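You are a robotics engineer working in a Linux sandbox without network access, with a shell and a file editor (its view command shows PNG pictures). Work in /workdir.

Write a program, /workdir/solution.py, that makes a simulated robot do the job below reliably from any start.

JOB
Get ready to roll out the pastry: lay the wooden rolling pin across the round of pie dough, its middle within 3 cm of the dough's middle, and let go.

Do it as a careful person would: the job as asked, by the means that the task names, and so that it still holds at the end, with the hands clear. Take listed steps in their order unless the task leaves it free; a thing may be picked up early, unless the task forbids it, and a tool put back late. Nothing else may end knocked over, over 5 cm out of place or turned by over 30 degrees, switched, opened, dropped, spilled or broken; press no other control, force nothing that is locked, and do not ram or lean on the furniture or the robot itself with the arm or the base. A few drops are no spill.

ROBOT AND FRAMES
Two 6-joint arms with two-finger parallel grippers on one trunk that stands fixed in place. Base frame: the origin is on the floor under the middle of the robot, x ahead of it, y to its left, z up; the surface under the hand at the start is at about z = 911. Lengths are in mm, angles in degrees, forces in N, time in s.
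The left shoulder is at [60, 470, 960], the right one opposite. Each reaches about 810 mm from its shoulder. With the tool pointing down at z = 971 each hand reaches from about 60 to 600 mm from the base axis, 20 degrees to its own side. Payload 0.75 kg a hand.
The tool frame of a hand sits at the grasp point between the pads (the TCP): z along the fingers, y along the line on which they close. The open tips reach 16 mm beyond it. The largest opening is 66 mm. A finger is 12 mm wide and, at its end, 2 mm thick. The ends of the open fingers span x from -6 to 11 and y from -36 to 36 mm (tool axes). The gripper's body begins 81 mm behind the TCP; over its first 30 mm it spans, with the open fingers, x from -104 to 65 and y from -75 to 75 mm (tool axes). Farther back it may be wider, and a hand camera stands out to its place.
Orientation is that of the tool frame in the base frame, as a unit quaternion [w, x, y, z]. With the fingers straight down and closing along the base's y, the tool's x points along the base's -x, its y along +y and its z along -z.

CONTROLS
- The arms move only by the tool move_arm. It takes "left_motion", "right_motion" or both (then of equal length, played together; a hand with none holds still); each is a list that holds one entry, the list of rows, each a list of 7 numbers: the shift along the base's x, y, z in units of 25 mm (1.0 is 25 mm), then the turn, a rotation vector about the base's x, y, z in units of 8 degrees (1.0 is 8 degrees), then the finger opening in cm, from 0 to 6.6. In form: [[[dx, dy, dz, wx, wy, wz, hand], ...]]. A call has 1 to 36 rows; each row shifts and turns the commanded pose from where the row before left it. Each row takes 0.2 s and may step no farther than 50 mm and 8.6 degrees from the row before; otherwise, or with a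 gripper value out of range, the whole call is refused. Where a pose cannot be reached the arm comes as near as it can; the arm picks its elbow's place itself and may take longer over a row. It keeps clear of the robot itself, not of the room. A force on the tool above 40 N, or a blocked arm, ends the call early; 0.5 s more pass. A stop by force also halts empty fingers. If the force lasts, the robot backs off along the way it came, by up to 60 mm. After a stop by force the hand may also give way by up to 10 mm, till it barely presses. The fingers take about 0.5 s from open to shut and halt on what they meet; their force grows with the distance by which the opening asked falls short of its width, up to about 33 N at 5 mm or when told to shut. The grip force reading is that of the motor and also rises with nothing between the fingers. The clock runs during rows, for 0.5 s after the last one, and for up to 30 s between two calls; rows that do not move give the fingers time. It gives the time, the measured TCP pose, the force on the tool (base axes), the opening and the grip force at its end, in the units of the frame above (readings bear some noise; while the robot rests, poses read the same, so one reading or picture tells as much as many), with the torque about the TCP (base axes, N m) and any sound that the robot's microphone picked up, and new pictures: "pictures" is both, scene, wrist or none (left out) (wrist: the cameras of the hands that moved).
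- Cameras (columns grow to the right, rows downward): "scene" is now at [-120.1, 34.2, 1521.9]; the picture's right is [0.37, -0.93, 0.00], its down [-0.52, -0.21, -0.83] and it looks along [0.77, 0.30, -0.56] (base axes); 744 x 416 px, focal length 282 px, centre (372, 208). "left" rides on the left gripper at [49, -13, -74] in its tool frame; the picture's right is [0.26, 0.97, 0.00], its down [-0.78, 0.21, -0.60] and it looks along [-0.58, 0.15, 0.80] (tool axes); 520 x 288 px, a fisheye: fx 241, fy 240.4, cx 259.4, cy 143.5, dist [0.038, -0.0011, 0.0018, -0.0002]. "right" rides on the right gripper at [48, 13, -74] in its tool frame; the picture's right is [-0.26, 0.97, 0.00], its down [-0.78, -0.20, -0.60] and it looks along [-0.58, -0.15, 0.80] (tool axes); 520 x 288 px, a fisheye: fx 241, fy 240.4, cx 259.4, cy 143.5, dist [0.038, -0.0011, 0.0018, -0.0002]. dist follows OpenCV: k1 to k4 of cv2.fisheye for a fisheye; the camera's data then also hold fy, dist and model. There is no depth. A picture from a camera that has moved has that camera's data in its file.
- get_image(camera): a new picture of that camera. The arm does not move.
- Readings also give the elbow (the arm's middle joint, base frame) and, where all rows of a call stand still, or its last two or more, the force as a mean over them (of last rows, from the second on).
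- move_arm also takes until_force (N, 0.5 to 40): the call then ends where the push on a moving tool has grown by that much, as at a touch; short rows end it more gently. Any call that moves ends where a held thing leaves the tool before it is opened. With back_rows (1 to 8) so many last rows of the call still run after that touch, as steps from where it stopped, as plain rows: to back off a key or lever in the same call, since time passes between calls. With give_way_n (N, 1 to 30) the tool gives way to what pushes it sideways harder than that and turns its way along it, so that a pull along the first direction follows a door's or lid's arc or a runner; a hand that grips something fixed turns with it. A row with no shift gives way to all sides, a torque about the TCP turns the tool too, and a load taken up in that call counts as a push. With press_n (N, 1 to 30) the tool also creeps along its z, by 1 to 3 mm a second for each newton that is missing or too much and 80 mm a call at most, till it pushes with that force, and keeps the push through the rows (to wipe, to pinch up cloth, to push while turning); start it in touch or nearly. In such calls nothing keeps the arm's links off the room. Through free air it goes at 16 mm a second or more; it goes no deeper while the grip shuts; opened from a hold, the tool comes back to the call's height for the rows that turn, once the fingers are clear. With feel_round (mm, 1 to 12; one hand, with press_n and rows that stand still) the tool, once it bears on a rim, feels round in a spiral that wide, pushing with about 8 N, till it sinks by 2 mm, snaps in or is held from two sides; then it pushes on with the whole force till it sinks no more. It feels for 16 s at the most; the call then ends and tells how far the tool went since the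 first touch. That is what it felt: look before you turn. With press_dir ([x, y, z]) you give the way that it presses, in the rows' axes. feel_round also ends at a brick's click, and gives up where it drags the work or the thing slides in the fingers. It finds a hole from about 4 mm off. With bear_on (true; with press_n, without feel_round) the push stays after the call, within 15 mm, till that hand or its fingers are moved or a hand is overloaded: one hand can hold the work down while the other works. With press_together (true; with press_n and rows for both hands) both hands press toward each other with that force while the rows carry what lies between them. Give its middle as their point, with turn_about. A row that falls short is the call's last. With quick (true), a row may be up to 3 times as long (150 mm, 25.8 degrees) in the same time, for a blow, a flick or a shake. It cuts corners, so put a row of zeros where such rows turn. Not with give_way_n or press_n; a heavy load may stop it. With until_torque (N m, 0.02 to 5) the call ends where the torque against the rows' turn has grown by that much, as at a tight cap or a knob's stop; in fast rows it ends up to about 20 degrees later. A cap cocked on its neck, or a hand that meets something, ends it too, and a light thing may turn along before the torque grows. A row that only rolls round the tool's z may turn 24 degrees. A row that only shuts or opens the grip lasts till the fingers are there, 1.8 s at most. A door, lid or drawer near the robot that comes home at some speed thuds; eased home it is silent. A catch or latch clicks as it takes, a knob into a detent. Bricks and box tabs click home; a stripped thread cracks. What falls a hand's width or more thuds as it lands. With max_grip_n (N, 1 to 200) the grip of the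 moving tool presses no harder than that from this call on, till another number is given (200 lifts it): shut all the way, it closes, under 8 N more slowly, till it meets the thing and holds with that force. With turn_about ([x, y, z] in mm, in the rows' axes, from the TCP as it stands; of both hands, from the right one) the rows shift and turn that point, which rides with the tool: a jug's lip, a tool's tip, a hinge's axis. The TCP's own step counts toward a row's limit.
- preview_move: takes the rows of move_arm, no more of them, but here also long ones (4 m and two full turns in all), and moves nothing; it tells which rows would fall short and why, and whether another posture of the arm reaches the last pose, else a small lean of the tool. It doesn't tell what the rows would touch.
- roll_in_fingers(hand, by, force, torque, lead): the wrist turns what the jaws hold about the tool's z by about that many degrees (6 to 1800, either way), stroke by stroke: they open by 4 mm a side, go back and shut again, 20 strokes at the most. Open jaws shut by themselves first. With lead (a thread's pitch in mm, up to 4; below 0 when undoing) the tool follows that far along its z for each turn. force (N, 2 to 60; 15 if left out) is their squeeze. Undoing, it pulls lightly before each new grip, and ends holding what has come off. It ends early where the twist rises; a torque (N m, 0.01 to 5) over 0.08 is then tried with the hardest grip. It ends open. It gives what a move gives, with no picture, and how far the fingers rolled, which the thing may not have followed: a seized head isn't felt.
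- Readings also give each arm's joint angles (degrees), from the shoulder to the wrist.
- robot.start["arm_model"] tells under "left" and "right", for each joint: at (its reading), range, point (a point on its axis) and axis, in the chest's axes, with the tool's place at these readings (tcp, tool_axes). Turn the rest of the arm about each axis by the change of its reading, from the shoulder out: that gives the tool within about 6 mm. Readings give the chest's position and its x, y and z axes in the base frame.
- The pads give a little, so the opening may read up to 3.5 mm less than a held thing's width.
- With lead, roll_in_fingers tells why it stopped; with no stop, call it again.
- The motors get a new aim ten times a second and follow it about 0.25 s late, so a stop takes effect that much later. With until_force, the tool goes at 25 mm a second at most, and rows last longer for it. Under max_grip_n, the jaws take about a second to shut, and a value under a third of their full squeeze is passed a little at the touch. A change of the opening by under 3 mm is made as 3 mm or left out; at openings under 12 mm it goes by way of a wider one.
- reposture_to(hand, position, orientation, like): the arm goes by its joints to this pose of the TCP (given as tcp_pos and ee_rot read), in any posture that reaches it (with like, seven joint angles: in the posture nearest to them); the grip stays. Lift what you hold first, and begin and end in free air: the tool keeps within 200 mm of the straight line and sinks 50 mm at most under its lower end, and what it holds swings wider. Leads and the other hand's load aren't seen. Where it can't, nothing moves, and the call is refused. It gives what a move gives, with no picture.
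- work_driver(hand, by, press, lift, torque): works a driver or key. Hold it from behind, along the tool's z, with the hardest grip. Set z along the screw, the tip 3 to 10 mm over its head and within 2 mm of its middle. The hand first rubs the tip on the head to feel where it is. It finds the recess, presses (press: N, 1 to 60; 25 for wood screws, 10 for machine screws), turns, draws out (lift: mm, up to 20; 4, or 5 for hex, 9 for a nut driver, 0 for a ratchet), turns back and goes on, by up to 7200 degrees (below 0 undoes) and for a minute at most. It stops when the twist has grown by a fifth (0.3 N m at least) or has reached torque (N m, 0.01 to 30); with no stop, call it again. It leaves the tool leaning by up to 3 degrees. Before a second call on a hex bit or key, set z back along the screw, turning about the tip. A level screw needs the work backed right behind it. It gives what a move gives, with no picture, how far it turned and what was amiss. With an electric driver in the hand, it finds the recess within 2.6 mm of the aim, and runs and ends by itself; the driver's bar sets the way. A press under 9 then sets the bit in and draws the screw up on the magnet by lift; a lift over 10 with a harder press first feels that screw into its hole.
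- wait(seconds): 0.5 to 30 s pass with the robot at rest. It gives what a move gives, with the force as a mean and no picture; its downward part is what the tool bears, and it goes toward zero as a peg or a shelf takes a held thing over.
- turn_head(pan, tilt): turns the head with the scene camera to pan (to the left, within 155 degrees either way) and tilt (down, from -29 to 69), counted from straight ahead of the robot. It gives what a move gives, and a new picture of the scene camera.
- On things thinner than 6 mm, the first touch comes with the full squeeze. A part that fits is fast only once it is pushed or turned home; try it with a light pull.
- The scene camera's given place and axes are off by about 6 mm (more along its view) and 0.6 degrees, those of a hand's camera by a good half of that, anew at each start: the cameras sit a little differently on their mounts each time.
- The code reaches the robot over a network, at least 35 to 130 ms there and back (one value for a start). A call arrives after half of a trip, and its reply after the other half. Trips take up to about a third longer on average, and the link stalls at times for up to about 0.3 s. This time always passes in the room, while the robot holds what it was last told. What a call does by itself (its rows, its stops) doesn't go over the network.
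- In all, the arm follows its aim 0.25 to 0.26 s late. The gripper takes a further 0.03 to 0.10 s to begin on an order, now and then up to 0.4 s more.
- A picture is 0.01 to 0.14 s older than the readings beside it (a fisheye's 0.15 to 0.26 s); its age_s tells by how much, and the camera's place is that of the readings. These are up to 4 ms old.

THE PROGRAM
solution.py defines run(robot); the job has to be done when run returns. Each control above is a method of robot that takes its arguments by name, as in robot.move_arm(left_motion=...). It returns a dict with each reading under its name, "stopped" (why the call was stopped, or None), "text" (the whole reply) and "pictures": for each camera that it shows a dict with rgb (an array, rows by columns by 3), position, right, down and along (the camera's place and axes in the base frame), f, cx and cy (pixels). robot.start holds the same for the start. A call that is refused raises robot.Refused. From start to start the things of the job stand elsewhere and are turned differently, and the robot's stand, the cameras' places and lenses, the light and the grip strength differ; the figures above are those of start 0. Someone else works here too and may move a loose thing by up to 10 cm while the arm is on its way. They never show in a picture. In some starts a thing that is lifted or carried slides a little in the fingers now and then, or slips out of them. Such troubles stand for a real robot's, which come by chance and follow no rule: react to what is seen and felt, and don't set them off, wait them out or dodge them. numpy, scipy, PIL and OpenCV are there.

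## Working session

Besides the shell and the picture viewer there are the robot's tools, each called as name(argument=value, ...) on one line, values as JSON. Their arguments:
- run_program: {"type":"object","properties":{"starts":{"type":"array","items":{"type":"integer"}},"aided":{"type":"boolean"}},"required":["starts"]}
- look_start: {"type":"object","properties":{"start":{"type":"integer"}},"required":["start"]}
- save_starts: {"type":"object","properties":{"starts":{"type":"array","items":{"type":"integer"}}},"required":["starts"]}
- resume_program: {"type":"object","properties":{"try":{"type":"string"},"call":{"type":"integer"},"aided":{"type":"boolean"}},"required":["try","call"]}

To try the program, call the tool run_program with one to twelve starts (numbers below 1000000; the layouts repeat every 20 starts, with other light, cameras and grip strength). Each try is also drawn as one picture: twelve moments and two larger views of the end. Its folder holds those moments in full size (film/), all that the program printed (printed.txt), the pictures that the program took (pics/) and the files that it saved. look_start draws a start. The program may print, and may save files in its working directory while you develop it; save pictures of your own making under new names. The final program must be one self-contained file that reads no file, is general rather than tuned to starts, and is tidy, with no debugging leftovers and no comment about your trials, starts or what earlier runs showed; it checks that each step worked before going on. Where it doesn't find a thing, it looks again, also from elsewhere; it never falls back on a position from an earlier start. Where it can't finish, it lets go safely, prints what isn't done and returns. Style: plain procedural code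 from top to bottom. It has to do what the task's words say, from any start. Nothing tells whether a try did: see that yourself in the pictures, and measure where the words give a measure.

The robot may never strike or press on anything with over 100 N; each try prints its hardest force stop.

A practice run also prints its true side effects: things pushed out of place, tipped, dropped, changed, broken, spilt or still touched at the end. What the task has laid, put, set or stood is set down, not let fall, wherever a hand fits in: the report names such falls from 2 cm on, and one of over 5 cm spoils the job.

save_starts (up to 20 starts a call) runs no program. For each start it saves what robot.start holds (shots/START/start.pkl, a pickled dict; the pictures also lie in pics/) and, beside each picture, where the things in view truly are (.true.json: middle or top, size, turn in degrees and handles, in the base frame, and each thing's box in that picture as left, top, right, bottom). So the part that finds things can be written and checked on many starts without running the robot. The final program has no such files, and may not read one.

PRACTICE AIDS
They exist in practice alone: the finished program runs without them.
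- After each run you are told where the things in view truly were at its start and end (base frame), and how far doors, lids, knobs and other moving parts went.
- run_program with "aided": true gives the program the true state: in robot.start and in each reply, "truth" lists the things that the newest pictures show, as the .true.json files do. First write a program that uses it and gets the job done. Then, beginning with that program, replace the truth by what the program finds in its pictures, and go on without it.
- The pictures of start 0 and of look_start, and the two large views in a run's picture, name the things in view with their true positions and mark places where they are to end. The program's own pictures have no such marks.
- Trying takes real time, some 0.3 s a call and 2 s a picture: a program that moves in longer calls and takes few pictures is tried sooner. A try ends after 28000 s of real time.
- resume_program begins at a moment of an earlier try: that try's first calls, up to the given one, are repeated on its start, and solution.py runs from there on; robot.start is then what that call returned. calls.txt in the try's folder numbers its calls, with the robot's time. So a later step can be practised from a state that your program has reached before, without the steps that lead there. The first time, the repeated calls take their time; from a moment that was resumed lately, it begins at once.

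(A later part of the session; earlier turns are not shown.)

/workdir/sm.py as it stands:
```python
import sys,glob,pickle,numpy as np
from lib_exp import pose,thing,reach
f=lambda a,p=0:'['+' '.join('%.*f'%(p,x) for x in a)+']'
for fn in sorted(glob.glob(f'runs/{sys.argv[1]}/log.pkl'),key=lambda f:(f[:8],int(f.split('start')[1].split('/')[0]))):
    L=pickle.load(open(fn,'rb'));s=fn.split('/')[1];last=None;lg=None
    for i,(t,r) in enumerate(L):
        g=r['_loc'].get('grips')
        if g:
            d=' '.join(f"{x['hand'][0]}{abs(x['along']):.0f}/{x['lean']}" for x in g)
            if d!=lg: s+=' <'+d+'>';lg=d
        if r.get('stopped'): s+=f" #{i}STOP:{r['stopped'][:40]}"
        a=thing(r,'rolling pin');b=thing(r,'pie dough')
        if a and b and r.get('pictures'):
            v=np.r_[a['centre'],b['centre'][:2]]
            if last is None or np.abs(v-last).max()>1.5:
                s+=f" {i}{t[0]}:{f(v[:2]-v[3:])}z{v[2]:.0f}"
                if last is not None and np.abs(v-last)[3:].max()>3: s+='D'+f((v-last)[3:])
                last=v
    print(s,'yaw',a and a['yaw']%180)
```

run_program(starts=[202,222,225,227,228,231,212,213,214,215,218,219], aided=true)

```text
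start 202: the program ran to its end; ended at 146 s after 96 calls; force stops 0; side effects: none; picture: runs/018_start202/film.png
truly, at the start (base frame, mm): rolling pin middle [419.0, 81.0, 931.0], turned -90.0 degrees; pie dough middle [580.0, 181.0, 918.0]; cherry pie middle [485.0, 509.0, 939.0], turned -90.0 degrees; white pie dish middle [485.0, 509.0, 932.0], turned -90.0 degrees; baking unit top drawer middle [531.0, 240.0, 744.0], slid to 0.0 (shut 0.0, open 420.0); oven mode dial middle [274.0, -362.0, 817.0], turned to 0.0 degrees (shut 0.0, open 270.0)
truly, at the end (base frame, mm): rolling pin middle [592.0, 193.0, 941.0], turned -41.0 degrees; pie dough middle [581.0, 182.0, 918.0]; front left hob knob middle [438.0, -428.0, 924.0], turned to 0.0 degrees (shut 0.0, open 180.0); back left hob knob middle [438.0, -518.0, 924.0], turned to 0.0 degrees (shut 0.0, open 180.0); cherry pie middle [485.0, 509.0, 939.0], turned -90.0 degrees; back right hob knob middle [438.0, -608.0, 924.0], turned to 0.0 degrees (shut 0.0, open 180.0); white pie dish middle [485.0, 509.0, 932.0], turned -90.0 degrees; front right hob knob middle [438.0, -698.0, 924.0], turned to 0.0 degrees (shut 0.0, open 180.0); oven mode dial middle [274.0, -362.0, 817.0], turned to 0.0 degrees (shut 0.0, open 270.0); oven temperature dial middle [274.0, -702.0, 817.0], turned to 0.0 degrees (shut 0.0, open 260.0); hob grate middle [673.0, -384.0, 931.0], turned -90.0 degrees
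truly, parts that move: baking unit top drawer slides from 0 (shut) to 420 (open) mm: 0 at the start, 0 to 0 on the way, 0 at the end; oven mode dial turns from 0 (shut) to 270 (open) degrees: 0 at the start, 0 to 0 on the way, 0 at the end; back left hob knob turns from 0 (shut) to 180 (open) degrees: 0 at the start, 0 to 0 on the way, 0 at the end; front left hob knob turns from 0 (shut) to 180 (open) degrees: 0 at the start, 0 to 0 on the way, 0 at the end; back right hob knob turns from 0 (shut) to 180 (open) degrees: 0 at the start, 0 to 0 on the way, 0 at the end; front right hob knob turns from 0 (shut) to 180 (open) degrees: 0 at the start, 0 to 0 on the way, 0 at the end; oven temperature dial turns from 0 (shut) to 260 (open) degrees: 0 at the start, 0 to 0 on the way, 0 at the end
The pin lies across the dough, 14 mm from its middle.

start 222: the program ran to its end; ended at 57 s after 36 calls; force stops 0; side effects: none; picture: runs/018_start222/film.png
truly, at the start (base frame, mm): rolling pin middle [419.0, 81.0, 931.0], turned -90.0 degrees; pie dough middle [580.0, 181.0, 918.0]; cherry pie middle [485.0, 509.0, 939.0], turned -90.0 degrees; white pie dish middle [485.0, 509.0, 932.0], turned -90.0 degrees; baking unit top drawer middle [531.0, 240.0, 744.0], slid to 0.0 (shut 0.0, open 420.0); oven mode dial middle [274.0, -362.0, 817.0], turned to 0.0 degrees (shut 0.0, open 270.0)
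truly, at the end (base frame, mm): rolling pin middle [588.0, 182.0, 944.0], turned -41.0 degrees; pie dough middle [580.0, 181.0, 918.0]; back left hob knob middle [438.0, -518.0, 924.0], turned to 0.0 degrees (shut 0.0, open 180.0); front left hob knob middle [438.0, -428.0, 924.0], turned to 0.0 degrees (shut 0.0, open 180.0); back right hob knob middle [438.0, -608.0, 924.0], turned to 0.0 degrees (shut 0.0, open 180.0); cherry pie middle [485.0, 509.0, 939.0], turned -90.0 degrees; white pie dish middle [485.0, 509.0, 932.0], turned -90.0 degrees; front right hob knob middle [438.0, -698.0, 924.0], turned to 0.0 degrees (shut 0.0, open 180.0); oven mode dial middle [274.0, -362.0, 817.0], turned to 0.0 degrees (shut 0.0, open 270.0); oven temperature dial middle [274.0, -702.0, 817.0], turned to 0.0 degrees (shut 0.0, open 260.0); hob grate middle [674.0, -384.0, 931.0], turned -90.0 degrees
truly, parts that move: baking unit top drawer slides from 0 (shut) to 420 (open) mm: 0 at the start, 0 to 0 on the way, 0 at the end; oven mode dial turns from 0 (shut) to 270 (open) degrees: 0 at the start, 0 to 0 on the way, 0 at the end; back left hob knob turns from 0 (shut) to 180 (open) degrees: 0 at the start, 0 to 0 on the way, 0 at the end; oven temperature dial turns from 0 (shut) to 260 (open) degrees: 0 at the start, 0 to 0 on the way, 0 at the end; front left hob knob turns from 0 (shut) to 180 (open) degrees: 0 at the start, 0 to 0 on the way, 0 at the end; back right hob knob turns from 0 (shut) to 180 (open) degrees: 0 at the start, 0 to 0 on the way, 0 at the end; front right hob knob turns from 0 (shut) to 180 (open) degrees: 0 at the start, 0 to 0 on the way, 0 at the end
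The pin lies across the dough, 15 mm from its middle.

start 225: the program ran to its end; ended at 56 s after 36 calls; force stops 0; side effects: none; picture: runs/018_start225/film.png
truly, at the start (base frame, mm): rolling pin middle [431.0, 60.0, 931.0], turned -90.0 degrees; pie dough middle [594.0, 193.0, 918.0]; cherry pie middle [483.0, 520.0, 939.0], turned -90.0 degrees; white pie dish middle [483.0, 520.0, 932.0], turned -90.0 degrees; baking unit top drawer middle [481.0, 190.0, 744.0], slid to 0.0 (shut 0.0, open 420.0)
truly, at the end (base frame, mm): rolling pin middle [597.0, 198.0, 945.0], turned -42.0 degrees; pie dough middle [594.0, 193.0, 918.0]; front left hob knob middle [388.0, -478.0, 924.0], turned to 0.0 degrees (shut 0.0, open 180.0); back left hob knob middle [388.0, -568.0, 924.0], turned to 0.0 degrees (shut 0.0, open 180.0); cherry pie middle [483.0, 520.0, 939.0], turned -90.0 degrees; back right hob knob middle [388.0, -658.0, 924.0], turned to 0.0 degrees (shut 0.0, open 180.0); white pie dish middle [483.0, 520.0, 932.0], turned -90.0 degrees; oven mode dial middle [224.0, -412.0, 817.0], turned to 0.0 degrees (shut 0.0, open 270.0); front right hob knob middle [388.0, -748.0, 924.0], turned to 0.0 degrees (shut 0.0, open 180.0); hob grate middle [624.0, -434.0, 931.0], turned -90.0 degrees
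truly, parts that move: baking unit top drawer slides from 0 (shut) to 420 (open) mm: 0 at the start, 0 to 0 on the way, 0 at the end; front left hob knob turns from 0 (shut) to 180 (open) degrees: 0 at the start, 0 to 0 on the way, 0 at the end; back left hob knob turns from 0 (shut) to 180 (open) degrees: 0 at the start, 0 to 0 on the way, 0 at the end; back right hob knob turns from 0 (shut) to 180 (open) degrees: 0 at the start, 0 to 0 on the way, 0 at the end; oven mode dial turns from 0 (shut) to 270 (open) degrees: 0 at the start, 0 to 0 on the way, 0 at the end; front right hob knob turns from 0 (shut) to 180 (open) degrees: 0 at the start, 0 to 0 on the way, 0 at the end; oven temperature dial turns from 0 (shut) to 260 (open) degrees: 0 at the start, 0 to 0 on the way, 0 at the end
The pin lies across the dough, 9 mm from its middle.

start 227: the program ran to its end; ended at 62 s after 36 calls; force stops 0; side effects: none; picture: runs/018_start227/film.png
truly, at the start (base frame, mm): rolling pin middle [300.0, 161.0, 931.0], turned -90.0 degrees; pie dough middle [599.0, 116.0, 918.0]; cherry pie middle [435.0, 631.0, 939.0], turned -90.0 degrees; white pie dish middle [435.0, 631.0, 932.0], turned -90.0 degrees; front left hob knob middle [388.0, -328.0, 924.0], turned to 0.0 degrees (shut 0.0, open 180.0); oven mode dial middle [224.0, -262.0, 817.0], turned to 0.0 degrees (shut 0.0, open 270.0); baking unit top drawer middle [481.0, 340.0, 744.0], slid to 0.0 (shut 0.0, open 420.0); flour bowl middle [680.0, 591.0, 944.0], turned -90.0 degrees; back left hob knob middle [388.0, -418.0, 924.0], turned to 0.0 degrees (shut 0.0, open 180.0); hob grate middle [624.0, -284.0, 931.0], turned -90.0 degrees
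truly, at the end (base frame, mm): rolling pin middle [596.0, 118.0, 944.0], turned -131.0 degrees; pie dough middle [599.0, 116.0, 918.0]; back right hob knob middle [388.0, -508.0, 924.0], turned to 0.0 degrees (shut 0.0, open 180.0); back left hob knob middle [388.0, -418.0, 924.0], turned to 0.0 degrees (shut 0.0, open 180.0); front right hob knob middle [388.0, -598.0, 924.0], turned to 0.0 degrees (shut 0.0, open 180.0); front left hob knob middle [388.0, -328.0, 924.0], turned to 0.0 degrees (shut 0.0, open 180.0); cherry pie middle [435.0, 631.0, 939.0], turned -90.0 degrees; white pie dish middle [435.0, 631.0, 932.0], turned -90.0 degrees; oven temperature dial middle [224.0, -602.0, 817.0], turned to 0.0 degrees (shut 0.0, open 260.0); oven mode dial middle [224.0, -262.0, 817.0], turned to 0.0 degrees (shut 0.0, open 270.0); hob grate middle [624.0, -642.0, 931.0], turned -90.0 degrees; hob grate middle [624.0, -284.0, 931.0], turned -90.0 degrees
truly, parts that move: front left hob knob turns from 0 (shut) to 180 (open) degrees: 0 at the start, 0 to 0 on the way, 0 at the end; oven mode dial turns from 0 (shut) to 270 (open) degrees: 0 at the start, 0 to 0 on the way, 0 at the end; baking unit top drawer slides from 0 (shut) to 420 (open) mm: 0 at the start, 0 to 0 on the way, 0 at the end; back left hob knob turns from 0 (shut) to 180 (open) degrees: 0 at the start, 0 to 0 on the way, 0 at the end; back right hob knob turns from 0 (shut) to 180 (open) degrees: 0 at the start, 0 to 0 on the way, 0 at the end; front right hob knob turns from 0 (shut) to 180 (open) degrees: 0 at the start, 0 to 0 on the way, 0 at the end; oven temperature dial turns from 0 (shut) to 260 (open) degrees: 0 at the start, 0 to 0 on the way, 0 at the end
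The pin lies across the dough, 1 mm from its middle.

start 228: the program ran to its end; ended at 57 s after 33 calls; force stops 0; side effects: none; picture: runs/018_start228/film.png
truly, at the start (base frame, mm): rolling pin middle [425.0, 84.0, 931.0], turned -90.0 degrees; pie dough middle [587.0, 179.0, 918.0]; baking unit top drawer middle [481.0, 240.0, 744.0], slid to 0.0 (shut 0.0, open 420.0); oven mode dial middle [224.0, -362.0, 817.0], turned to 0.0 degrees (shut 0.0, open 270.0); cherry pie middle [486.0, 570.0, 939.0], turned -90.0 degrees; front left hob knob middle [388.0, -428.0, 924.0], turned to 0.0 degrees (shut 0.0, open 180.0)
truly, at the end (base frame, mm): rolling pin middle [589.0, 179.0, 944.0], turned -109.0 degrees; pie dough middle [587.0, 179.0, 918.0]; front left hob knob middle [388.0, -428.0, 924.0], turned to 0.0 degrees (shut 0.0, open 180.0); back left hob knob middle [388.0, -518.0, 924.0], turned to 0.0 degrees (shut 0.0, open 180.0); back right hob knob middle [388.0, -608.0, 924.0], turned to 0.0 degrees (shut 0.0, open 180.0); cherry pie middle [486.0, 570.0, 939.0], turned -90.0 degrees; white pie dish middle [486.0, 570.0, 932.0], turned -90.0 degrees; front right hob knob middle [388.0, -698.0, 924.0], turned to 0.0 degrees (shut 0.0, open 180.0); oven mode dial middle [224.0, -362.0, 817.0], turned to 0.0 degrees (shut 0.0, open 270.0); hob grate middle [623.0, -384.0, 931.0], turned -90.0 degrees; oven temperature dial middle [224.0, -702.0, 817.0], turned to 0.0 degrees (shut 0.0, open 260.0)
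truly, parts that move: baking unit top drawer slides from 0 (shut) to 420 (open) mm: 0 at the start, 0 to 0 on the way, 0 at the end; oven mode dial turns from 0 (shut) to 270 (open) degrees: 0 at the start, 0 to 0 on the way, 0 at the end; front left hob knob turns from 0 (shut) to 180 (open) degrees: 0 at the start, 0 to 0 on the way, 0 at the end; back left hob knob turns from 0 (shut) to 180 (open) degrees: 0 at the start, 0 to 0 on the way, 0 at the end; back right hob knob turns from 0 (shut) to 180 (open) degrees: 0 at the start, 0 to 0 on the way, 0 at the end; front right hob knob turns from 0 (shut) to 180 (open) degrees: 0 at the start, 0 to 0 on the way, 0 at the end; oven temperature dial turns from 0 (shut) to 260 (open) degrees: 0 at the start, 0 to 0 on the way, 0 at the end; baking unit middle drawer slides from 0 (shut) to 420 (open) mm: 0 at the start, 0 to 0 on the way, 0 at the end
The pin lies across the dough, 5 mm from its middle.

start 231: the program ran to its end; ended at 57 s after 36 calls; force stops 0; side effects: none; picture: runs/018_start231/film.png
truly, at the start (base frame, mm): rolling pin middle [444.0, 116.0, 931.0], turned -90.0 degrees; pie dough middle [563.0, 249.0, 918.0]; front left hob knob middle [388.0, -428.0, 924.0], turned to 0.0 degrees (shut 0.0, open 180.0); back left hob knob middle [388.0, -518.0, 924.0], turned to 0.0 degrees (shut 0.0, open 180.0); cherry pie middle [475.0, 570.0, 939.0], turned -90.0 degrees; white pie dish middle [475.0, 570.0, 932.0], turned -90.0 degrees; back right hob knob middle [388.0, -608.0, 924.0], turned to 0.0 degrees (shut 0.0, open 180.0); front right hob knob middle [388.0, -698.0, 924.0], turned to 0.0 degrees (shut 0.0, open 180.0); oven mode dial middle [224.0,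 -362.0, 817.0], turned to 0.0 degrees (shut 0.0, open 270.0); baking unit top drawer middle [481.0, 240.0, 744.0], slid to 0.0 (shut 0.0, open 420.0); flour bowl middle [720.0, 530.0, 944.0], turned -90.0 degrees; hob grate middle [624.0, -384.0, 931.0], turned -90.0 degrees; oven temperature dial middle [224.0, -702.0, 817.0], turned to 0.0 degrees (shut 0.0, open 260.0)
truly, at the end (base frame, mm): rolling pin middle [571.0, 248.0, 943.0], turned -39.0 degrees; pie dough middle [563.0, 249.0, 918.0]; front left hob knob middle [388.0, -428.0, 924.0], turned to 0.0 degrees (shut 0.0, open 180.0); back left hob knob middle [388.0, -518.0, 924.0], turned to 0.0 degrees (shut 0.0, open 180.0); back right hob knob middle [388.0, -608.0, 924.0], turned to 0.0 degrees (shut 0.0, open 180.0); cherry pie middle [475.0, 570.0, 939.0], turned -90.0 degrees; white pie dish middle [475.0, 570.0, 932.0], turned -90.0 degrees; front right hob knob middle [388.0, -698.0, 924.0], turned to 0.0 degrees (shut 0.0, open 180.0); oven mode dial middle [224.0, -362.0, 817.0], turned to 0.0 degrees (shut 0.0, open 270.0); hob grate middle [624.0, -384.0, 931.0], turned -90.0 degrees; oven temperature dial middle [224.0, -702.0, 817.0], turned to 0.0 degrees (shut 0.0, open 260.0)
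truly, parts that move: front left hob knob turns from 0 (shut) to 180 (open) degrees: 0 at the start, 0 to 0 on the way, 0 at the end; back left hob knob turns from 0 (shut) to 180 (open) degrees: 0 at the start, 0 to 0 on the way, 0 at the end; back right hob knob turns from 0 (shut) to 180 (open) degrees: 0 at the start, 0 to 0 on the way, 0 at the end; front right hob knob turns from 0 (shut) to 180 (open) degrees: 0 at the start, 0 to 0 on the way, 0 at the end; oven mode dial turns from 0 (shut) to 270 (open) degrees: 0 at the start, 0 to 0 on the way, 0 at the end; baking unit top drawer slides from 0 (shut) to 420 (open) mm: 0 at the start, 0 to 0 on the way, 0 at the end; oven temperature dial turns from 0 (shut) to 260 (open) degrees: 0 at the start, 0 to 0 on the way, 0 at the end; baking unit middle drawer slides from 0 (shut) to 420 (open) mm: 0 at the start, 0 to 0 on the way, 0 at the end
The pin lies across the dough, 10 mm from its middle.

start 212: the program ran to its end; ended at 62 s after 39 calls; force stops 0; side effects: none; picture: runs/018_start212/film.png
truly, at the start (base frame, mm): rolling pin middle [347.0, 84.0, 931.0], turned -90.0 degrees; pie dough middle [534.0, 183.0, 918.0]; baking unit top drawer middle [481.0, 190.0, 744.0], slid to 0.0 (shut 0.0, open 420.0); cherry pie middle [490.0, 520.0, 939.0], turned -90.0 degrees; white pie dish middle [490.0, 520.0, 932.0], turned -90.0 degrees
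truly, at the end (base frame, mm): rolling pin middle [532.0, 187.0, 944.0], turned -129.0 degrees; pie dough middle [534.0, 183.0, 918.0]; front left hob knob middle [388.0, -478.0, 924.0], turned to 0.0 degrees (shut 0.0, open 180.0); back left hob knob middle [388.0, -568.0, 924.0], turned to 0.0 degrees (shut 0.0, open 180.0); cherry pie middle [490.0, 520.0, 939.0], turned -90.0 degrees; white pie dish middle [490.0, 520.0, 932.0], turned -90.0 degrees; back right hob knob middle [388.0, -658.0, 924.0], turned to 0.0 degrees (shut 0.0, open 180.0); oven mode dial middle [224.0, -412.0, 817.0], turned to 0.0 degrees (shut 0.0, open 270.0); front right hob knob middle [388.0, -748.0, 924.0], turned to 0.0 degrees (shut 0.0, open 180.0); hob grate middle [623.0, -434.0, 931.0], turned -90.0 degrees
truly, parts that move: baking unit top drawer slides from 0 (shut) to 420 (open) mm: 0 at the start, 0 to 0 on the way, 0 at the end; front left hob knob turns from 0 (shut) to 180 (open) degrees: 0 at the start, 0 to 0 on the way, 0 at the end; back left hob knob turns from 0 (shut) to 180 (open) degrees: 0 at the start, 0 to 0 on the way, 0 at the end; back right hob knob turns from 0 (shut) to 180 (open) degrees: 0 at the start, 0 to 0 on the way, 0 at the end; oven mode dial turns from 0 (shut) to 270 (open) degrees: 0 at the start, 0 to 0 on the way, 0 at the end; front right hob knob turns from 0 (shut) to 180 (open) degrees: 0 at the start, 0 to 0 on the way, 0 at the end; oven temperature dial turns from 0 (shut) to 260 (open) degrees: 0 at the start, 0 to 0 on the way, 0 at the end
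The pin lies across the dough, 6 mm from its middle.

start 213: the program ran to its end; ended at 54 s after 34 calls; force stops 0; side effects: none; picture: runs/018_start213/film.png
truly, at the start (base frame, mm): rolling pin middle [295.0, 122.0, 931.0], turned -90.0 degrees; pie dough middle [434.0, 25.0, 918.0]; cherry pie middle [373.0, 520.0, 939.0], turned -90.0 degrees; white pie dish middle [373.0, 520.0, 932.0], turned -90.0 degrees; baking unit top drawer middle [481.0, 190.0, 744.0], slid to 0.0 (shut 0.0, open 420.0)
truly, at the end (base frame, mm): rolling pin middle [435.0, 22.0, 945.0], turned -111.0 degrees; pie dough middle [434.0, 25.0, 918.0]; cherry pie middle [373.0, 520.0, 939.0], turned -90.0 degrees; white pie dish middle [373.0, 520.0, 932.0], turned -90.0 degrees; front left hob knob middle [388.0, -478.0, 924.0], turned to 0.0 degrees (shut 0.0, open 180.0); back left hob knob middle [388.0, -568.0, 924.0], turned to 0.0 degrees (shut 0.0, open 180.0); back right hob knob middle [388.0, -658.0, 924.0], turned to 0.0 degrees (shut 0.0, open 180.0); oven mode dial middle [224.0, -412.0, 817.0], turned to 0.0 degrees (shut 0.0, open 270.0); front right hob knob middle [388.0, -748.0, 924.0], turned to 0.0 degrees (shut 0.0, open 180.0); flour bowl middle [618.0, 480.0, 944.0], turned -90.0 degrees; hob grate middle [623.0, -434.0, 931.0], turned -90.0 degrees; egg wash ramekin middle [578.0, 625.0, 933.0], turned -90.0 degrees; pastry strip middle [321.0, 846.0, 916.0]; pastry strip middle [274.0, 847.0, 916.0]
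truly, parts that move: baking unit top drawer slides from 0 (shut) to 420 (open) mm: 0 at the start, 0 to 0 on the way, 0 at the end; front left hob knob turns from 0 (shut) to 180 (open) degrees: 0 at the start, 0 to 0 on the way, 0 at the end; back left hob knob turns from 0 (shut) to 180 (open) degrees: 0 at the start, 0 to 0 on the way, 0 at the end; back right hob knob turns from 0 (shut) to 180 (open) degrees: 0 at the start, 0 to 0 on the way, 0 at the end; oven mode dial turns from 0 (shut) to 270 (open) degrees: 0 at the start, 0 to 0 on the way, 0 at the end; front right hob knob turns from 0 (shut) to 180 (open) degrees: 0 at the start, 0 to 0 on the way, 0 at the end; oven temperature dial turns from 0 (shut) to 260 (open) degrees: 0 at the start, 0 to 0 on the way, 0 at the end; baking unit middle drawer slides from 0 (shut) to 420 (open) mm: 0 at the start, 0 to 0 on the way, 0 at the end
The pin lies across the dough, 4 mm from its middle.

start 214: the program ran to its end; ended at 59 s after 37 calls; force stops 0; side effects: none; picture: runs/018_start214/film.png
truly, at the start (base frame, mm): rolling pin middle [398.0, -40.0, 931.0], turned -90.0 degrees; pie dough middle [674.0, -56.0, 918.0]; cherry pie middle [485.0, 387.0, 939.0], turned -90.0 degrees; white pie dish middle [485.0, 387.0, 932.0], turned -90.0 degrees; baking unit top drawer middle [531.0, 90.0, 744.0], slid to 0.0 (shut 0.0, open 420.0)
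truly, at the end (base frame, mm): rolling pin middle [668.0, -54.0, 944.0], turned -83.0 degrees; pie dough middle [674.0, -56.0, 918.0]; front left hob knob middle [438.0, -578.0, 924.0], turned to 0.0 degrees (shut 0.0, open 180.0); cherry pie middle [485.0, 387.0, 939.0], turned -90.0 degrees; white pie dish middle [485.0, 387.0, 932.0], turned -90.0 degrees; back left hob knob middle [438.0, -668.0, 924.0], turned to 0.0 degrees (shut 0.0, open 180.0); oven mode dial middle [274.0, -512.0, 817.0], turned to 0.0 degrees (shut 0.0, open 270.0); pastry strip middle [386.0, 714.0, 916.0]; pastry strip middle [433.0, 713.0, 916.0]; pastry strip middle [478.0, 717.0, 916.0]; back right hob knob middle [438.0, -758.0, 924.0], turned to 0.0 degrees (shut 0.0, open 180.0); pastry strip middle [526.0, 714.0, 916.0]; baking sheet middle [550.0, 715.0, 919.0], turned 0.0 degrees; hob grate middle [673.0, -534.0, 931.0], turned -90.0 degrees; pastry strip middle [574.0, 710.0, 916.0]
truly, parts that move: baking unit top drawer slides from 0 (shut) to 420 (open) mm: 0 at the start, 0 to 0 on the way, 0 at the end; front left hob knob turns from 0 (shut) to 180 (open) degrees: 0 at the start, 0 to 0 on the way, 0 at the end; oven mode dial turns from 0 (shut) to 270 (open) degrees: 0 at the start, 0 to 0 on the way, 0 at the end; back right hob knob turns from 0 (shut) to 180 (open) degrees: 0 at the start, 0 to 0 on the way, 0 at the end; back left hob knob turns from 0 (shut) to 180 (open) degrees: 0 at the start, 0 to 0 on the way, 0 at the end
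The pin lies across the dough, 5 mm from its middle.

start 215: the program ran to its end; ended at 52 s after 33 calls; force stops 0; side effects: none; picture: runs/018_start215/film.png
truly, at the start (base frame, mm): rolling pin middle [337.0, 112.0, 931.0], turned -90.0 degrees; pie dough middle [461.0, 97.0, 918.0]; cherry pie middle [358.0, 520.0, 939.0], turned -90.0 degrees; white pie dish middle [358.0, 520.0, 932.0], turned -90.0 degrees; flour bowl middle [603.0, 480.0, 944.0], turned -90.0 degrees; baking unit top drawer middle [481.0, 190.0, 744.0], slid to 0.0 (shut 0.0, open 420.0); pastry ruler middle [711.0, 310.0, 911.0], turned 165.0 degrees
truly, at the end (base frame, mm): rolling pin middle [464.0, 98.0, 945.0], turned -99.0 degrees; pie dough middle [461.0, 97.0, 918.0]; cherry pie middle [358.0, 520.0, 939.0], turned -90.0 degrees; white pie dish middle [358.0, 520.0, 932.0], turned -90.0 degrees; front left hob knob middle [388.0, -478.0, 924.0], turned to 0.0 degrees (shut 0.0, open 180.0); back left hob knob middle [388.0, -568.0, 924.0], turned to 0.0 degrees (shut 0.0, open 180.0); back right hob knob middle [388.0, -658.0, 924.0], turned to 0.0 degrees (shut 0.0, open 180.0); oven mode dial middle [224.0, -412.0, 817.0], turned to 0.0 degrees (shut 0.0, open 270.0); flour bowl middle [603.0, 480.0, 944.0], turned -90.0 degrees; front right hob knob middle [388.0, -748.0, 924.0], turned to 0.0 degrees (shut 0.0, open 180.0); egg wash ramekin middle [563.0, 625.0, 933.0], turned -90.0 degrees; hob grate middle [624.0, -434.0, 931.0], turned -90.0 degrees
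truly, parts that move: baking unit top drawer slides from 0 (shut) to 420 (open) mm: 0 at the start, 0 to 0 on the way, 0 at the end; front left hob knob turns from 0 (shut) to 180 (open) degrees: 0 at the start, 0 to 0 on the way, 0 at the end; back left hob knob turns from 0 (shut) to 180 (open) degrees: 0 at the start, 0 to 0 on the way, 0 at the end; back right hob knob turns from 0 (shut) to 180 (open) degrees: 0 at the start, 0 to 0 on the way, 0 at the end; oven mode dial turns from 0 (shut) to 270 (open) degrees: 0 at the start, 0 to 0 on the way, 0 at the end; front right hob knob turns from 0 (shut) to 180 (open) degrees: 0 at the start, 0 to 0 on the way, 0 at the end; oven temperature dial turns from 0 (shut) to 260 (open) degrees: 0 at the start, 0 to 0 on the way, 0 at the end
The pin lies across the dough, 6 mm from its middle.

start 218: the program ran to its end; ended at 56 s after 38 calls; force stops 2, the hardest at 40 N; side effects: none; picture: runs/018_start218/film.png
truly, at the start (base frame, mm): rolling pin middle [394.0, 172.0, 931.0], turned -90.0 degrees; pie dough middle [565.0, 20.0, 918.0]; oven mode dial middle [274.0, -362.0, 817.0], turned to 0.0 degrees (shut 0.0, open 270.0); cherry pie middle [431.0, 570.0, 939.0], turned -90.0 degrees; baking unit top drawer middle [531.0, 240.0, 744.0], slid to 0.0 (shut 0.0, open 420.0); white pie dish middle [431.0, 570.0, 932.0], turned -90.0 degrees; front left hob knob middle [438.0, -428.0, 924.0], turned to 0.0 degrees (shut 0.0, open 180.0)
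truly, at the end (base frame, mm): rolling pin middle [566.0, 14.0, 943.0], turned -131.0 degrees; pie dough middle [565.0, 20.0, 918.0]; front left hob knob middle [438.0, -428.0, 924.0], turned to 0.0 degrees (shut 0.0, open 180.0); back left hob knob middle [438.0, -518.0, 924.0], turned to 0.0 degrees (shut 0.0, open 180.0); cherry pie middle [431.0, 570.0, 939.0], turned -90.0 degrees; white pie dish middle [431.0, 570.0, 932.0], turned -90.0 degrees; back right hob knob middle [438.0, -608.0, 924.0], turned to 0.0 degrees (shut 0.0, open 180.0); front right hob knob middle [438.0, -698.0, 924.0], turned to 0.0 degrees (shut 0.0, open 180.0); oven mode dial middle [274.0, -362.0, 817.0], turned to 0.0 degrees (shut 0.0, open 270.0); oven temperature dial middle [274.0, -702.0, 817.0], turned to 0.0 degrees (shut 0.0, open 260.0)
truly, parts that move: oven mode dial turns from 0 (shut) to 270 (open) degrees: 0 at the start, 0 to 0 on the way, 0 at the end; baking unit top drawer slides from 0 (shut) to 420 (open) mm: 0 at the start, 0 to 0 on the way, 0 at the end; front left hob knob turns from 0 (shut) to 180 (open) degrees: 0 at the start, 0 to 0 on the way, 0 at the end; back left hob knob turns from 0 (shut) to 180 (open) degrees: 0 at the start, 0 to 0 on the way, 0 at the end; back right hob knob turns from 0 (shut) to 180 (open) degrees: 0 at the start, 0 to 0 on the way, 0 at the end; front right hob knob turns from 0 (shut) to 180 (open) degrees: 0 at the start, 0 to 0 on the way, 0 at the end; oven temperature dial turns from 0 (shut) to 260 (open) degrees: 0 at the start, 0 to 0 on the way, 0 at the end
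The pin lies across the dough, 6 mm from its middle.

start 219: the program ran to its end; ended at 62 s after 38 calls; force stops 0; side effects: none; picture: runs/018_start219/film.png
truly, at the start (base frame, mm): rolling pin middle [299.0, 59.0, 931.0], turned -90.0 degrees; pie dough middle [635.0, 166.0, 918.0]; baking unit top drawer middle [481.0, 190.0, 744.0], slid to 0.0 (shut 0.0, open 420.0); cherry pie middle [435.0, 561.0, 939.0], turned -90.0 degrees; white pie dish middle [435.0, 561.0, 932.0], turned -90.0 degrees
truly, at the end (base frame, mm): rolling pin middle [630.0, 169.0, 945.0], turned -109.0 degrees; pie dough middle [635.0, 166.0, 918.0]; front left hob knob middle [388.0, -478.0, 924.0], turned to 0.0 degrees (shut 0.0, open 180.0); cherry pie middle [435.0, 561.0, 939.0], turned -90.0 degrees; back left hob knob middle [388.0, -568.0, 924.0], turned to 0.0 degrees (shut 0.0, open 180.0); white pie dish middle [435.0, 561.0, 932.0], turned -90.0 degrees; back right hob knob middle [388.0, -658.0, 924.0], turned to 0.0 degrees (shut 0.0, open 180.0); oven mode dial middle [224.0, -412.0, 817.0], turned to 0.0 degrees (shut 0.0, open 270.0); front right hob knob middle [388.0, -748.0, 924.0], turned to 0.0 degrees (shut 0.0, open 180.0); hob grate middle [624.0, -434.0, 931.0], turned -90.0 degrees
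truly, parts that move: baking unit top drawer slides from 0 (shut) to 420 (open) mm: 0 at the start, 0 to 0 on the way, 0 at the end; front left hob knob turns from 0 (shut) to 180 (open) degrees: 0 at the start, 0 to 0 on the way, 0 at the end; back left hob knob turns from 0 (shut) to 180 (open) degrees: 0 at the start, 0 to 0 on the way, 0 at the end; back right hob knob turns from 0 (shut) to 180 (open) degrees: 0 at the start, 0 to 0 on the way, 0 at the end; oven mode dial turns from 0 (shut) to 270 (open) degrees: 0 at the start, 0 to 0 on the way, 0 at the end; front right hob knob turns from 0 (shut) to 180 (open) degrees: 0 at the start, 0 to 0 on the way, 0 at the end; oven temperature dial turns from 0 (shut) to 260 (open) degrees: 0 at the start, 0 to 0 on the way, 0 at the end
The pin lies across the dough, 2 mm from its middle.
```

```bash
cd /workdir && cp good_v1.py solution.py; python sm.py '018*' | cut -c1-400; python tr.py 018_start218 | cut -c1-300
```

```text
018_start202 0s:[-161 -100]z931 <l0/28> 18l:[-160 -104]z973 26c:[13 10]z970 29l:[16 10]z944 #44STOP:stopped in row 2 (left hand): the force  55l:[19 11]z974 64l:[19 10]z977 73l:[18 11]z969 86c:[5 1]z964 89l:[6 3]z943 96s:[11 11]z941 yaw 139.0
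018_start212 0s:[-187 -99]z931 <l135/0 r195/28> 19c:[-187 -100]z972 27c:[-3 3]z975 32l:[-2 4]z944 yaw 51.0
018_start213 0s:[-139 97]z931 <l195/0 r195/0> 15c:[-138 97]z970 23c:[0 -4]z972 27l:[1 -3]z945 yaw 69.0
018_start214 0s:[-276 16]z931 <l195/28 r195/10> 15c:[-273 16]z970 24c:[-7 3]z969 29l:[-5 0]z944 37s:[-6 2]z944 yaw 97.0
018_start215 0s:[-124 15]z931 <l135/0 r195/10> 16c:[-123 15]z969 22c:[-1 2]z969 26l:[3 1]z945 yaw 81.0
018_start218 0s:[-171 152]z931 <l135/0 r195/28> #10STOP:stopped in row 2 (right hand): the force 19c:[-172 154]z972 #27STOP:stopped in row 1 (left hand): the force  28c:[2 -8]z970 31l:[1 -7]z944 #34STOP:stopped in row 1 (left hand): the force  yaw 49.0
018_start219 0s:[-336 -107]z931 <l135/0 r195/28> 17c:[-334 -107]z974 27c:[-7 2]z977 31l:[-5 3]z945 yaw 71.0
018_start222 0s:[-161 -100]z931 <l0/28> 18l:[-160 -101]z966 26c:[5 2]z969 29l:[8 1]z945 yaw 139.0
018_start225 0s:[-163 -133]z931 <l0/28> 18l:[-163 -132]z974 26c:[1 6]z971 29l:[3 5]z945 yaw 138.0
018_start227 0s:[-299 45]z931 <l135/0 r195/28> 16c:[-297 46]z971 25c:[-4 1]z967 29l:[-3 2]z945 yaw 49.0
018_start228 0s:[-162 -95]z931 <l135/0 r165/28> 14c:[-160 -94]z966 21c:[1 -1]z971 26l:[2 1]z944 yaw 71.0
018_start231 0s:[-119 -133]z931 <l0/20> 17l:[-117 -135]z977 25c:[7 -1]z974 29l:[8 -1]z943 yaw 141.0
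0 0.0 start PIN[394 172 931] y90 t0 D[565 20]
1 2.8 survey/settle/move |l [303 470 1154] e[3 -0 -4] F[0 -0 -11] o66 |r [303 -470 1159] e[3 -0 1] F[3 1 -8] o66
2 4.0 survey PIN[394 172 931] y90 t0 D[565 20]
   GRIPS l s135 l0 sh[0 0 0] tu[0 0 0] r s-195 l28 sh[0 0 0] tu[0 0 0]
3 8.2 reach_for_pin/move |l [386 306 1040] e[-8 4 5] F[-14 6 -6] o66 |r [392 -27 1036] e[-4 -3 1] F[-15 -16 -7] o66
4 9.3 reach_for_pin/settle/mov |l [398 300 996] e[4 -3 4] F[3 -1 8] o66 |r [395 -22 1000] e[-0 2 7] F[2 2 6] o66
5 10.2 reach_for_pin/hold_still |l [398 299 996] F[2 0 7] o66 |r [395 -23 1000] F[2 1 6] o66 PIN[394 172 931] y90 t0 D[565 20]
   GRIPS l s135 l0 sh[-6 -0 6] tu[-0 -5 0] r s-195 l28 sh[-2 -0 6] tu[1 -1 1]
6 12.0 reach_for_pin/settle/mov |l [388 302 974] e[0 -1 -12] F[16 -8 3] o66 |r [392 -24 978] e[-1 1 -8] F[7 8 5] o66
7 12.7 reach_for_pin/settle/mov |l [387 303 985] e[-1 0 -1] F[15 -8 3] o66 |r [393 -24 974] e[0 1 -12] F[15 16 3] o66
8 13.5 reach_for_pin/settle/mov |l [387 304 985] e[-0 1 -0] F[9 -2 -1] o66 |r [391 -25 977] e[-1 -1 -9] F[3 6 -6] o66
9 14.3 reach_for_pin/settle/mov |l [386 304 986] e[-2 1 1] F[-1 1 -7] o66 |r [392 -25 986] e[-0 -0 0] F[1 2 -8] o66
10 15.5 reach_for_pin/move |l [388 302 984] e[-0 -0 33] F[-4 2 -5] o66 |r [394 -24 983] e[1 1 32] F[10 11 3] o66 STOP stopped in row 2 (right hand): the force on the tool changed by as much as was asked; the 
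11 16.5 reach_for_pin/hold_still |l [387 302 984] F[0 3 -4] o66 |r [394 -24 977] F[3 4 -3] o66 PIN[394 172 931] y90 t0 D[565 20]
   GRIPS l s135 l0 sh[-4 -0 6] tu[-0 -5 0] r s-195 l28 sh[-2 -0 5] tu[1 -2 1]
12 19.1 lift_pin/settle/move |l [390 302 950] e[1 -0 10] F[3 -1 7] o66 |r [392 -25 955] e[-2 -0 15] F[5 6 5] o66
13 20.0 lift_pin/settle/move |l [390 302 940] e[0 -1 -0] F[1 -1 6] o66 |r [392 -26 942] e[-1 -1 2] F[-12 -10 -1] o66
14 21.0 lift_pin/hold_still |l [390 302 940] F[-0 1 4] o44 |r [392 -26 940] F[-13 -12 -2] o44
15 22.3 lift_pin/hold_still |l [390 302 940] F[0 0 6] o39 |r [392 -26 940] F[-10 -11 0] o36
16 23.5 lift_pin/carry_to/move |l [387 303 960] e[-3 -0 -20] F[1 -2 -12] o39 |r [391 -24 960] e[-2 1 -20] F[-4 -3 -8] o36
17 24.6 lift_pin/carry_to/move |l [389 304 978] e[-1 1 -2] F[5 -2 -9] o39 |r [396 -24 973] e[3 1 -7] F[-1 2 -10] o36
18 25.4 lift_pin/carry_to/move |l [389 303 982] e[0 1 2] F[6 -3 -7] o39 |r [396 -25 981] e[3 0 1] F[9 12 -7] o36
19  carry_pin PIN[393 174 972] y91 t7 D[565 20]
20 26.5 carry_pin/carry_to/move |l [391 302 983] e[1 -1 2] F[11 -4 -3] o39 |r [395 -26 983] e[1 -1 3] F[18 18 -0] o36
21 28.7 carry_pin/carry_to/move |l [468 258 991] e[-1 3 10] F[-9 5 -3] o39 |r [396 -65 983] e[-1 0 3] F[15 15 -0] o36
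22 30.4 carry_pin/carry_to/move |l [537 211 978] e[1 1 -2] F[-21 11 -7] o39 |r [403 -94 981] e[-0 -1 1] F[14 14 -2] o36
23 31.9 carry_pin/carry_to/move |l [582 180 978] e[2 2 -2] F[-24 15 -9] o39 |r [410 -109 981] e[0 0 2] F[12 13 -4] o36
24 33.2 carry_pin/carry_to/move |l [624 145 979] e[1 1 -1] F[-26 15 -7] o39 |r [417 -121 992] e[-2 1 12] F[3 4 1] o36
25 34.0 carry_pin/carry_to/move |l [625 144 978] e[2 -1 -1] F[-9 6 -1] o39 |r [417 -122 988] e[-1 2 9] F[-0 1 4] o36
26 35.3 carry_pin/carry_to/move |l [652 120 976] e[-2 -0 -4] F[-34 17 -9] o39 |r [429 -137 973] e[-1 -4 -6] F[-9 -14 -2] o36
27 36.5 carry_pin/carry_to/move |l [655 120 979] e[0 -1 -1] F[18 -8 5] o39 |r [430 -136 975] e[1 -2 -4] F[2 2 1] o36 STOP stopped in row 1 (left hand): the force on the tool passed its limit at 40 N (the readings
28  carry_pin PIN[567 12 970] y47 t45 D[565 20]
29 40.4 set_down/hold_still |l [656 121 946] F[30 -16 6] o39 |r [429 -134 960] F[-0 3 6] o36
30 43.9 set_down/hold_still |l [656 121 945] F[31 -14 9] o39 |r [429 -134 960] F[-1 2 6] o36
31 45.3 let_go/hold_still |l [656 121 944] F[23 -12 6] o51 |r [430 -135 959] F[-4 -4 3] o52 PIN[566 13 944] y47 t46 D[565 20]
32 46.0 let_go/move |l [654 122 951] e[-2 1 -8] F[-20 10 -7] o52 |r [428 -137 959] e[-1 -1 -14] F[-5 -7 -5] o52
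33 47.0 let_go/move |l [650 125 945] e[1 -3 -13] F[36 -17 2] o52 |r [423 -133 967] e[4 2 -4] F[10 15 -3] o52
34 47.6 let_go/move |l [650 125 945] e[7 -11 -27] F[2 -1 1] o52 |r [422 -133 968] e[16 2 -16] F[2 2 0] o52 STOP stopped in row 1 (left hand): the force on the tool passed its limit at 40 N (the readings
35 49.0 let_go/move |l [638 143 976] e[4 -3 -16] F[30 -13 1] o52 |r [396 -133 994] e[4 2 -8] F[10 14 -3] o52
36 51.0 let_go/move |l [628 154 1066] e[2 -1 -2] F[0 -0 -7] o52 |r [376 -135 1070] e[-0 -0 -5] F[1 0 -10] o52
37 55.1 survey/settle/move |l [303 472 1187] e[3 2 29] F[11 0 8] o66 |r [297 -470 1177] e[-3 0 19] F[-10 1 -14] o66
38 56.1 survey PIN[566 14 943] y49 t46 D[565 20]
```

```bash
cd /workdir && python tr.py 018_start202 | cut -c1-200
```

```text
0 0.0 start PIN[419 81 931] y90 t0 D[580 181]
1 3.1 survey/settle/move |l [302 468 1155] e[2 -2 -3] F[-0 -1 -10] o66 |r [304 -473 1161] e[4 -3 3] F[2 1 -9] o66
2 4.3 survey PIN[419 81 931] y90 t0 D[580 181]
   GRIPS l s0 l28 sh[0 0 0] tu[0 0 0]
3 8.5 reach_for_pin/move |l [414 372 1069] e[-4 4 4] F[-14 0 -8] o66
4 9.4 reach_for_pin/settle/mov |l [421 369 1021] e[2 1 5] F[2 1 7] o66
5 10.4 reach_for_pin/hold_still |l [421 368 1020] F[3 2 6] o66 PIN[419 81 931] y90 t0 D[580 181]
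   GRIPS l s0 l28 sh[-3 1 6] tu[-0 1 -1]
6 13.6 reach_for_pin/settle/mov |l [412 94 992] e[-5 0 -7] F[-14 12 -4] o66
7 14.6 reach_for_pin/hold_still |l [412 93 992] F[-15 12 -4] o66 PIN[419 81 931] y90 t0 D[580 181]
   GRIPS l s0 l28 sh[-3 1 2] tu[-0 0 -1]
8 15.9 reach_for_pin/settle/mov |l [420 91 989] e[2 -3 6] F[3 -4 7] o66
9 16.6 reach_for_pin/settle/mov |l [418 92 980] e[0 -1 -2] F[5 -4 6] o66
10 18.5 reach_for_pin/move |l [418 96 950] e[1 2 2] F[3 -3 6] o66
11 19.5 reach_for_pin/hold_still |l [418 96 949] F[3 -3 6] o66 PIN[419 81 931] y90 t0 D[580 181]
   GRIPS l s0 l28 sh[-3 1 -0] tu[-0 -0 -0]
12 20.9 lift_pin/settle/move |l [417 96 937] e[-0 3 2] F[3 -2 7] o66
13 21.7 lift_pin/settle/move |l [419 95 934] e[2 1 -1] F[4 -3 6] o66
14 22.6 lift_pin/hold_still |l [419 94 932] F[-4 4 3] o44
15 24.0 lift_pin/hold_still |l [419 94 932] F[4 -2 6] o41
16 25.2 lift_pin/carry_to/move |l [414 98 943] e[-4 4 -32] F[-1 2 -13] o41
17 26.3 lift_pin/carry_to/move |l [419 90 974] e[1 -4 -0] F[0 1 -14] o41
18 27.9 lift_pin/hold_still |l [419 90 975] F[3 -2 -13] o41 PIN[420 77 973] y89 t2 D[580 181]
19  carry_pin PIN[420 77 973] y89 t2 D[580 181]
20 29.2 carry_pin/carry_to/move |l [419 91 980] e[1 -3 5] F[19 -16 -3] o41
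21 31.2 carry_pin/carry_to/move |l [474 131 978] e[-4 2 3] F[6 -5 -5] o41
22 32.8 carry_pin/carry_to/move |l [525 156 986] e[-0 -0 11] F[-18 11 -8] o41
23 33.9 carry_pin/carry_to/move |l [553 176 974] e[0 2 -1] F[-20 11 -8] o41
24 34.9 carry_pin/carry_to/move |l [577 187 975] e[2 -2 0] F[-23 12 -10] o41
25 35.7 carry_pin/carry_to/move |l [582 198 974] e[-0 -0 -1] F[-7 4 -4] o41
26  carry_pin PIN[593 191 970] y138 t2 D[580 181]
27 39.6 set_down/hold_still |l [584 198 952] F[4 -3 3] o41
28 43.1 set_down/hold_still |l [584 198 950] F[5 -4 5] o41
29 45.1 let_go/hold_still |l [584 198 950] F[2 -1 1] o66 PIN[596 191 944] y138 t1 D[580 181]
30 45.9 let_go/move |l [584 198 955] e[0 -0 -9] F[-13 6 -5] o66
31 46.7 let_go/move |l [581 200 957] e[4 -2 -8] F[20 -11 -1] o66
32 47.6 let_go/move |l [570 205 983] e[-1 -1 2] F[20 -11 1] o66
33 48.6 let_go/move |l [563 210 1003] e[1 -1 0] F[15 -8 0] o66
34 50.4 let_go/move |l [554 214 1076] e[-0 -1 -4] F[-2 0 -9] o66
35 52.9 survey/settle/move |l [303 473 1184] e[3 3 26] F[11 -0 10] o66 |r [301 -468 1161] e[1 2 3] F[11 -1 10] o66
36 54.0 survey PIN[596 192 944] y139 t1 D[580 181]
   GRIPS l s0 l28 sh[0 0 0] tu[0 0 0]
37 57.6 reach_for_pin/move |l [394 395 1083] e[-4 2 4] F[1 2 8] o66
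38 58.6 reach_for_pin/settle/mov |l [398 392 1029] e[0 -1 1] F[2 0 7] o66
39 59.5 reach_for_pin/hold_still |l [398 391 1028] F[-0 1 4] o66 PIN[596 192 944] y139 t1 D[580 181]
   GRIPS l s0 l28 sh[-3 -19 6] tu[0 7 0]
40 62.8 reach_for_pin/settle/mov |l [599 194 1002] e[-1 4 -10] F[-28 13 -10] o66
41 63.6 reach_for_pin/settle/mov |l [601 189 1011] e[2 -1 -1] F[11 -5 6] o66
42 64.6 reach_for_pin/hold_still |l [601 189 1010] F[16 -7 8] o66 PIN[596 192 944] y139 t1 D[580 181]
   GRIPS l s0 l28 sh[-2 -18 6] tu[-0 11 -1]
43 66.0 reach_for_pin/settle/mov |l [599 190 1001] e[-1 -1 2] F[-31 15 -12] o66
44 67.3 reach_for_pin/move |l [600 189 993] e[-0 -1 29] F[-23 11 -10] o66 STOP stopped in row 2 (left hand): the force on the tool changed by as much as was asked; the c
45 68.2 reach_for_pin/hold_still |l [599 189 1001] F[-30 15 -11] o66 PIN[596 192 944] y139 t1 D[580 181]
   GRIPS l s0 l28 sh[-3 -18 6] tu[-0 13 -1]
46 70.5 lift_pin/settle/move |l [600 188 951] e[-0 -2 -3] F[-5 2 -1] o66
47 71.3 lift_pin/settle/move |l [599 190 947] e[-1 -1 -7] F[21 -10 6] o66
48 72.1 lift_pin/settle/move |l [600 190 946] e[-0 -0 -8] F[11 -5 -1] o66
49 72.9 lift_pin/settle/move |l [599 190 947] e[-1 0 -7] F[14 -6 -2] o66
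50 73.8 lift_pin/hold_still |l [599 190 948] F[-8 3 -9] o44
51 75.2 lift_pin/hold_still |l [599 191 948] F[31 -15 4] o41
52 76.5 lift_pin/carry_to/move |l [600 191 994] e[0 1 13] F[-16 7 -8] o41
53 77.2 lift_pin/carry_to/move |l [600 191 988] e[0 1 7] F[6 -4 4] o41
54 78.0 lift_pin/carry_to/move |l [601 191 978] e[1 1 -3] F[-9 4 -4] o41
55 79.5 lift_pin/hold_still |l [601 191 978] F[-8 4 -4] o41 PIN[599 193 974] y139 t2 D[580 182]
56 83.3 lift_pin/set_down/hold_s |l [601 191 947] F[6 -3 -1] o41
57 86.9 lift_pin/set_down/hold_s |l [601 191 946] F[26 -12 9] o41
58 88.7 lift_pin/hold_still |l [601 191 945] F[19 -11 7] o66
   GRIPS l s0 l28 sh[-10 -11 6] tu[-0 13 -1]
59 89.6 lift_pin/settle/move |l [592 196 943] e[-1 -1 -11] F[32 -15 5] o66
60 90.6 lift_pin/settle/move |l [592 196 953] e[-0 -1 -1] F[29 -14 4] o66
61 91.5 lift_pin/hold_still |l [592 197 954] F[8 -3 -4] o44
62 92.9 lift_pin/hold_still |l [593 198 954] F[30 -13 5] o41
63 93.8 lift_pin/carry_to/move |l [592 198 985] e[-1 1 4] F[-22 11 -14] o41
64 95.4 lift_pin/hold_still |l [592 198 989] F[-28 14 -15] o41 PIN[599 192 977] y138 t2 D[580 182]
65 99.2 lift_pin/set_down/hold_s |l [593 197 954] F[10 -5 -2] o41
66 102.7 lift_pin/set_down/hold_s |l [593 197 953] F[-0 0 -1] o41
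67 104.1 lift_pin/hold_still |l [592 197 953] F[-7 4 -5] o66
   GRIPS l s0 l28 sh[-16 -6 6] tu[-0 13 -1]
68 104.8 lift_pin/settle/move |l [586 200 945] e[-1 -2 -9] F[27 -14 3] o66
69 105.8 lift_pin/settle/move |l [586 202 952] e[-1 -0 -2] F[-6 2 -9] o66
70 106.6 lift_pin/hold_still |l [587 202 953] F[25 -12 3] o44
71 108.0 lift_pin/hold_still |l [587 203 953] F[4 -3 -1] o41
72 108.9 lift_pin/carry_to/move |l [586 203 981] e[-1 1 0] F[-16 7 -14] o41
73 110.5 lift_pin/hold_still |l [585 203 982] F[-16 8 -14] o41 PIN[598 193 969] y138 t5 D[580 182]
74 114.3 lift_pin/set_down/hold_s |l [587 202 953] F[27 -12 6] o41
75 117.8 lift_pin/set_down/hold_s |l [587 202 953] F[28 -12 6] o41
76 119.2 lift_pin/hold_still |l [586 203 949] F[30 -14 3] o66
   GRIPS l s0 l28 sh[-20 -2 6] tu[-0 13 -1]
77 119.9 lift_pin/settle/move |l [583 204 955] e[1 -2 1] F[27 -13 3] o66
78 120.9 lift_pin/hold_still |l [582 206 955] F[19 -9 3] o44
79 122.2 lift_pin/hold_still |l [582 206 955] F[22 -11 3] o41
80 123.2 lift_pin/carry_to/move |l [581 207 982] e[-1 1 1] F[-17 7 -13] o41
81  carry_pin PIN[598 192 968] y138 t7 D[580 182]
82 124.4 carry_pin/carry_to/move |l [583 206 983] e[1 -0 2] F[14 -7 0] o41
83 125.7 carry_pin/carry_to/move |l [574 199 967] e[-0 -1 -14] F[30 -18 1] o41
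84 126.5 carry_pin/carry_to/move |l [573 200 981] e[-1 -0 0] F[25 -14 -1] o41
85 127.8 carry_pin/carry_to/move |l [566 194 980] e[1 -0 -1] F[28 -18 0] o41
86  carry_pin PIN[585 183 964] y139 t10 D[580 182]
87 131.8 set_down/hold_still |l [565 194 959] F[22 -14 3] o41
88 135.4 set_down/hold_still |l [566 194 958] F[16 -10 4] o41
89 136.7 let_go/hold_still |l [566 195 957] F[20 -12 3] o62 PIN[586 185 943] y139 t7 D[580 182]
90 137.5 let_go/move |l [563 196 960] e[-2 2 -10] F[-2 2 -10] o62
91 138.3 let_go/move |l [561 195 973] e[1 0 1] F[-2 1 -10] o62
92 139.3 let_go/move |l [556 194 990] e[2 -1 1] F[-2 2 -9] o62
93 140.2 let_go/move |l [546 194 1013] e[1 -1 0] F[-1 2 -10] o62
94 142.0 let_go/move |l [537 196 1109] e[-1 1 18] F[-17 13 -13] o62
95 144.7 survey/settle/move |l [304 468 1167] e[4 -2 9] F[10 -1 8] o66 |r [300 -469 1160] e[0 1 2] F[5 0 8] o66
96 145.7 survey PIN[592 193 941] y139 t14 D[581 182]
```

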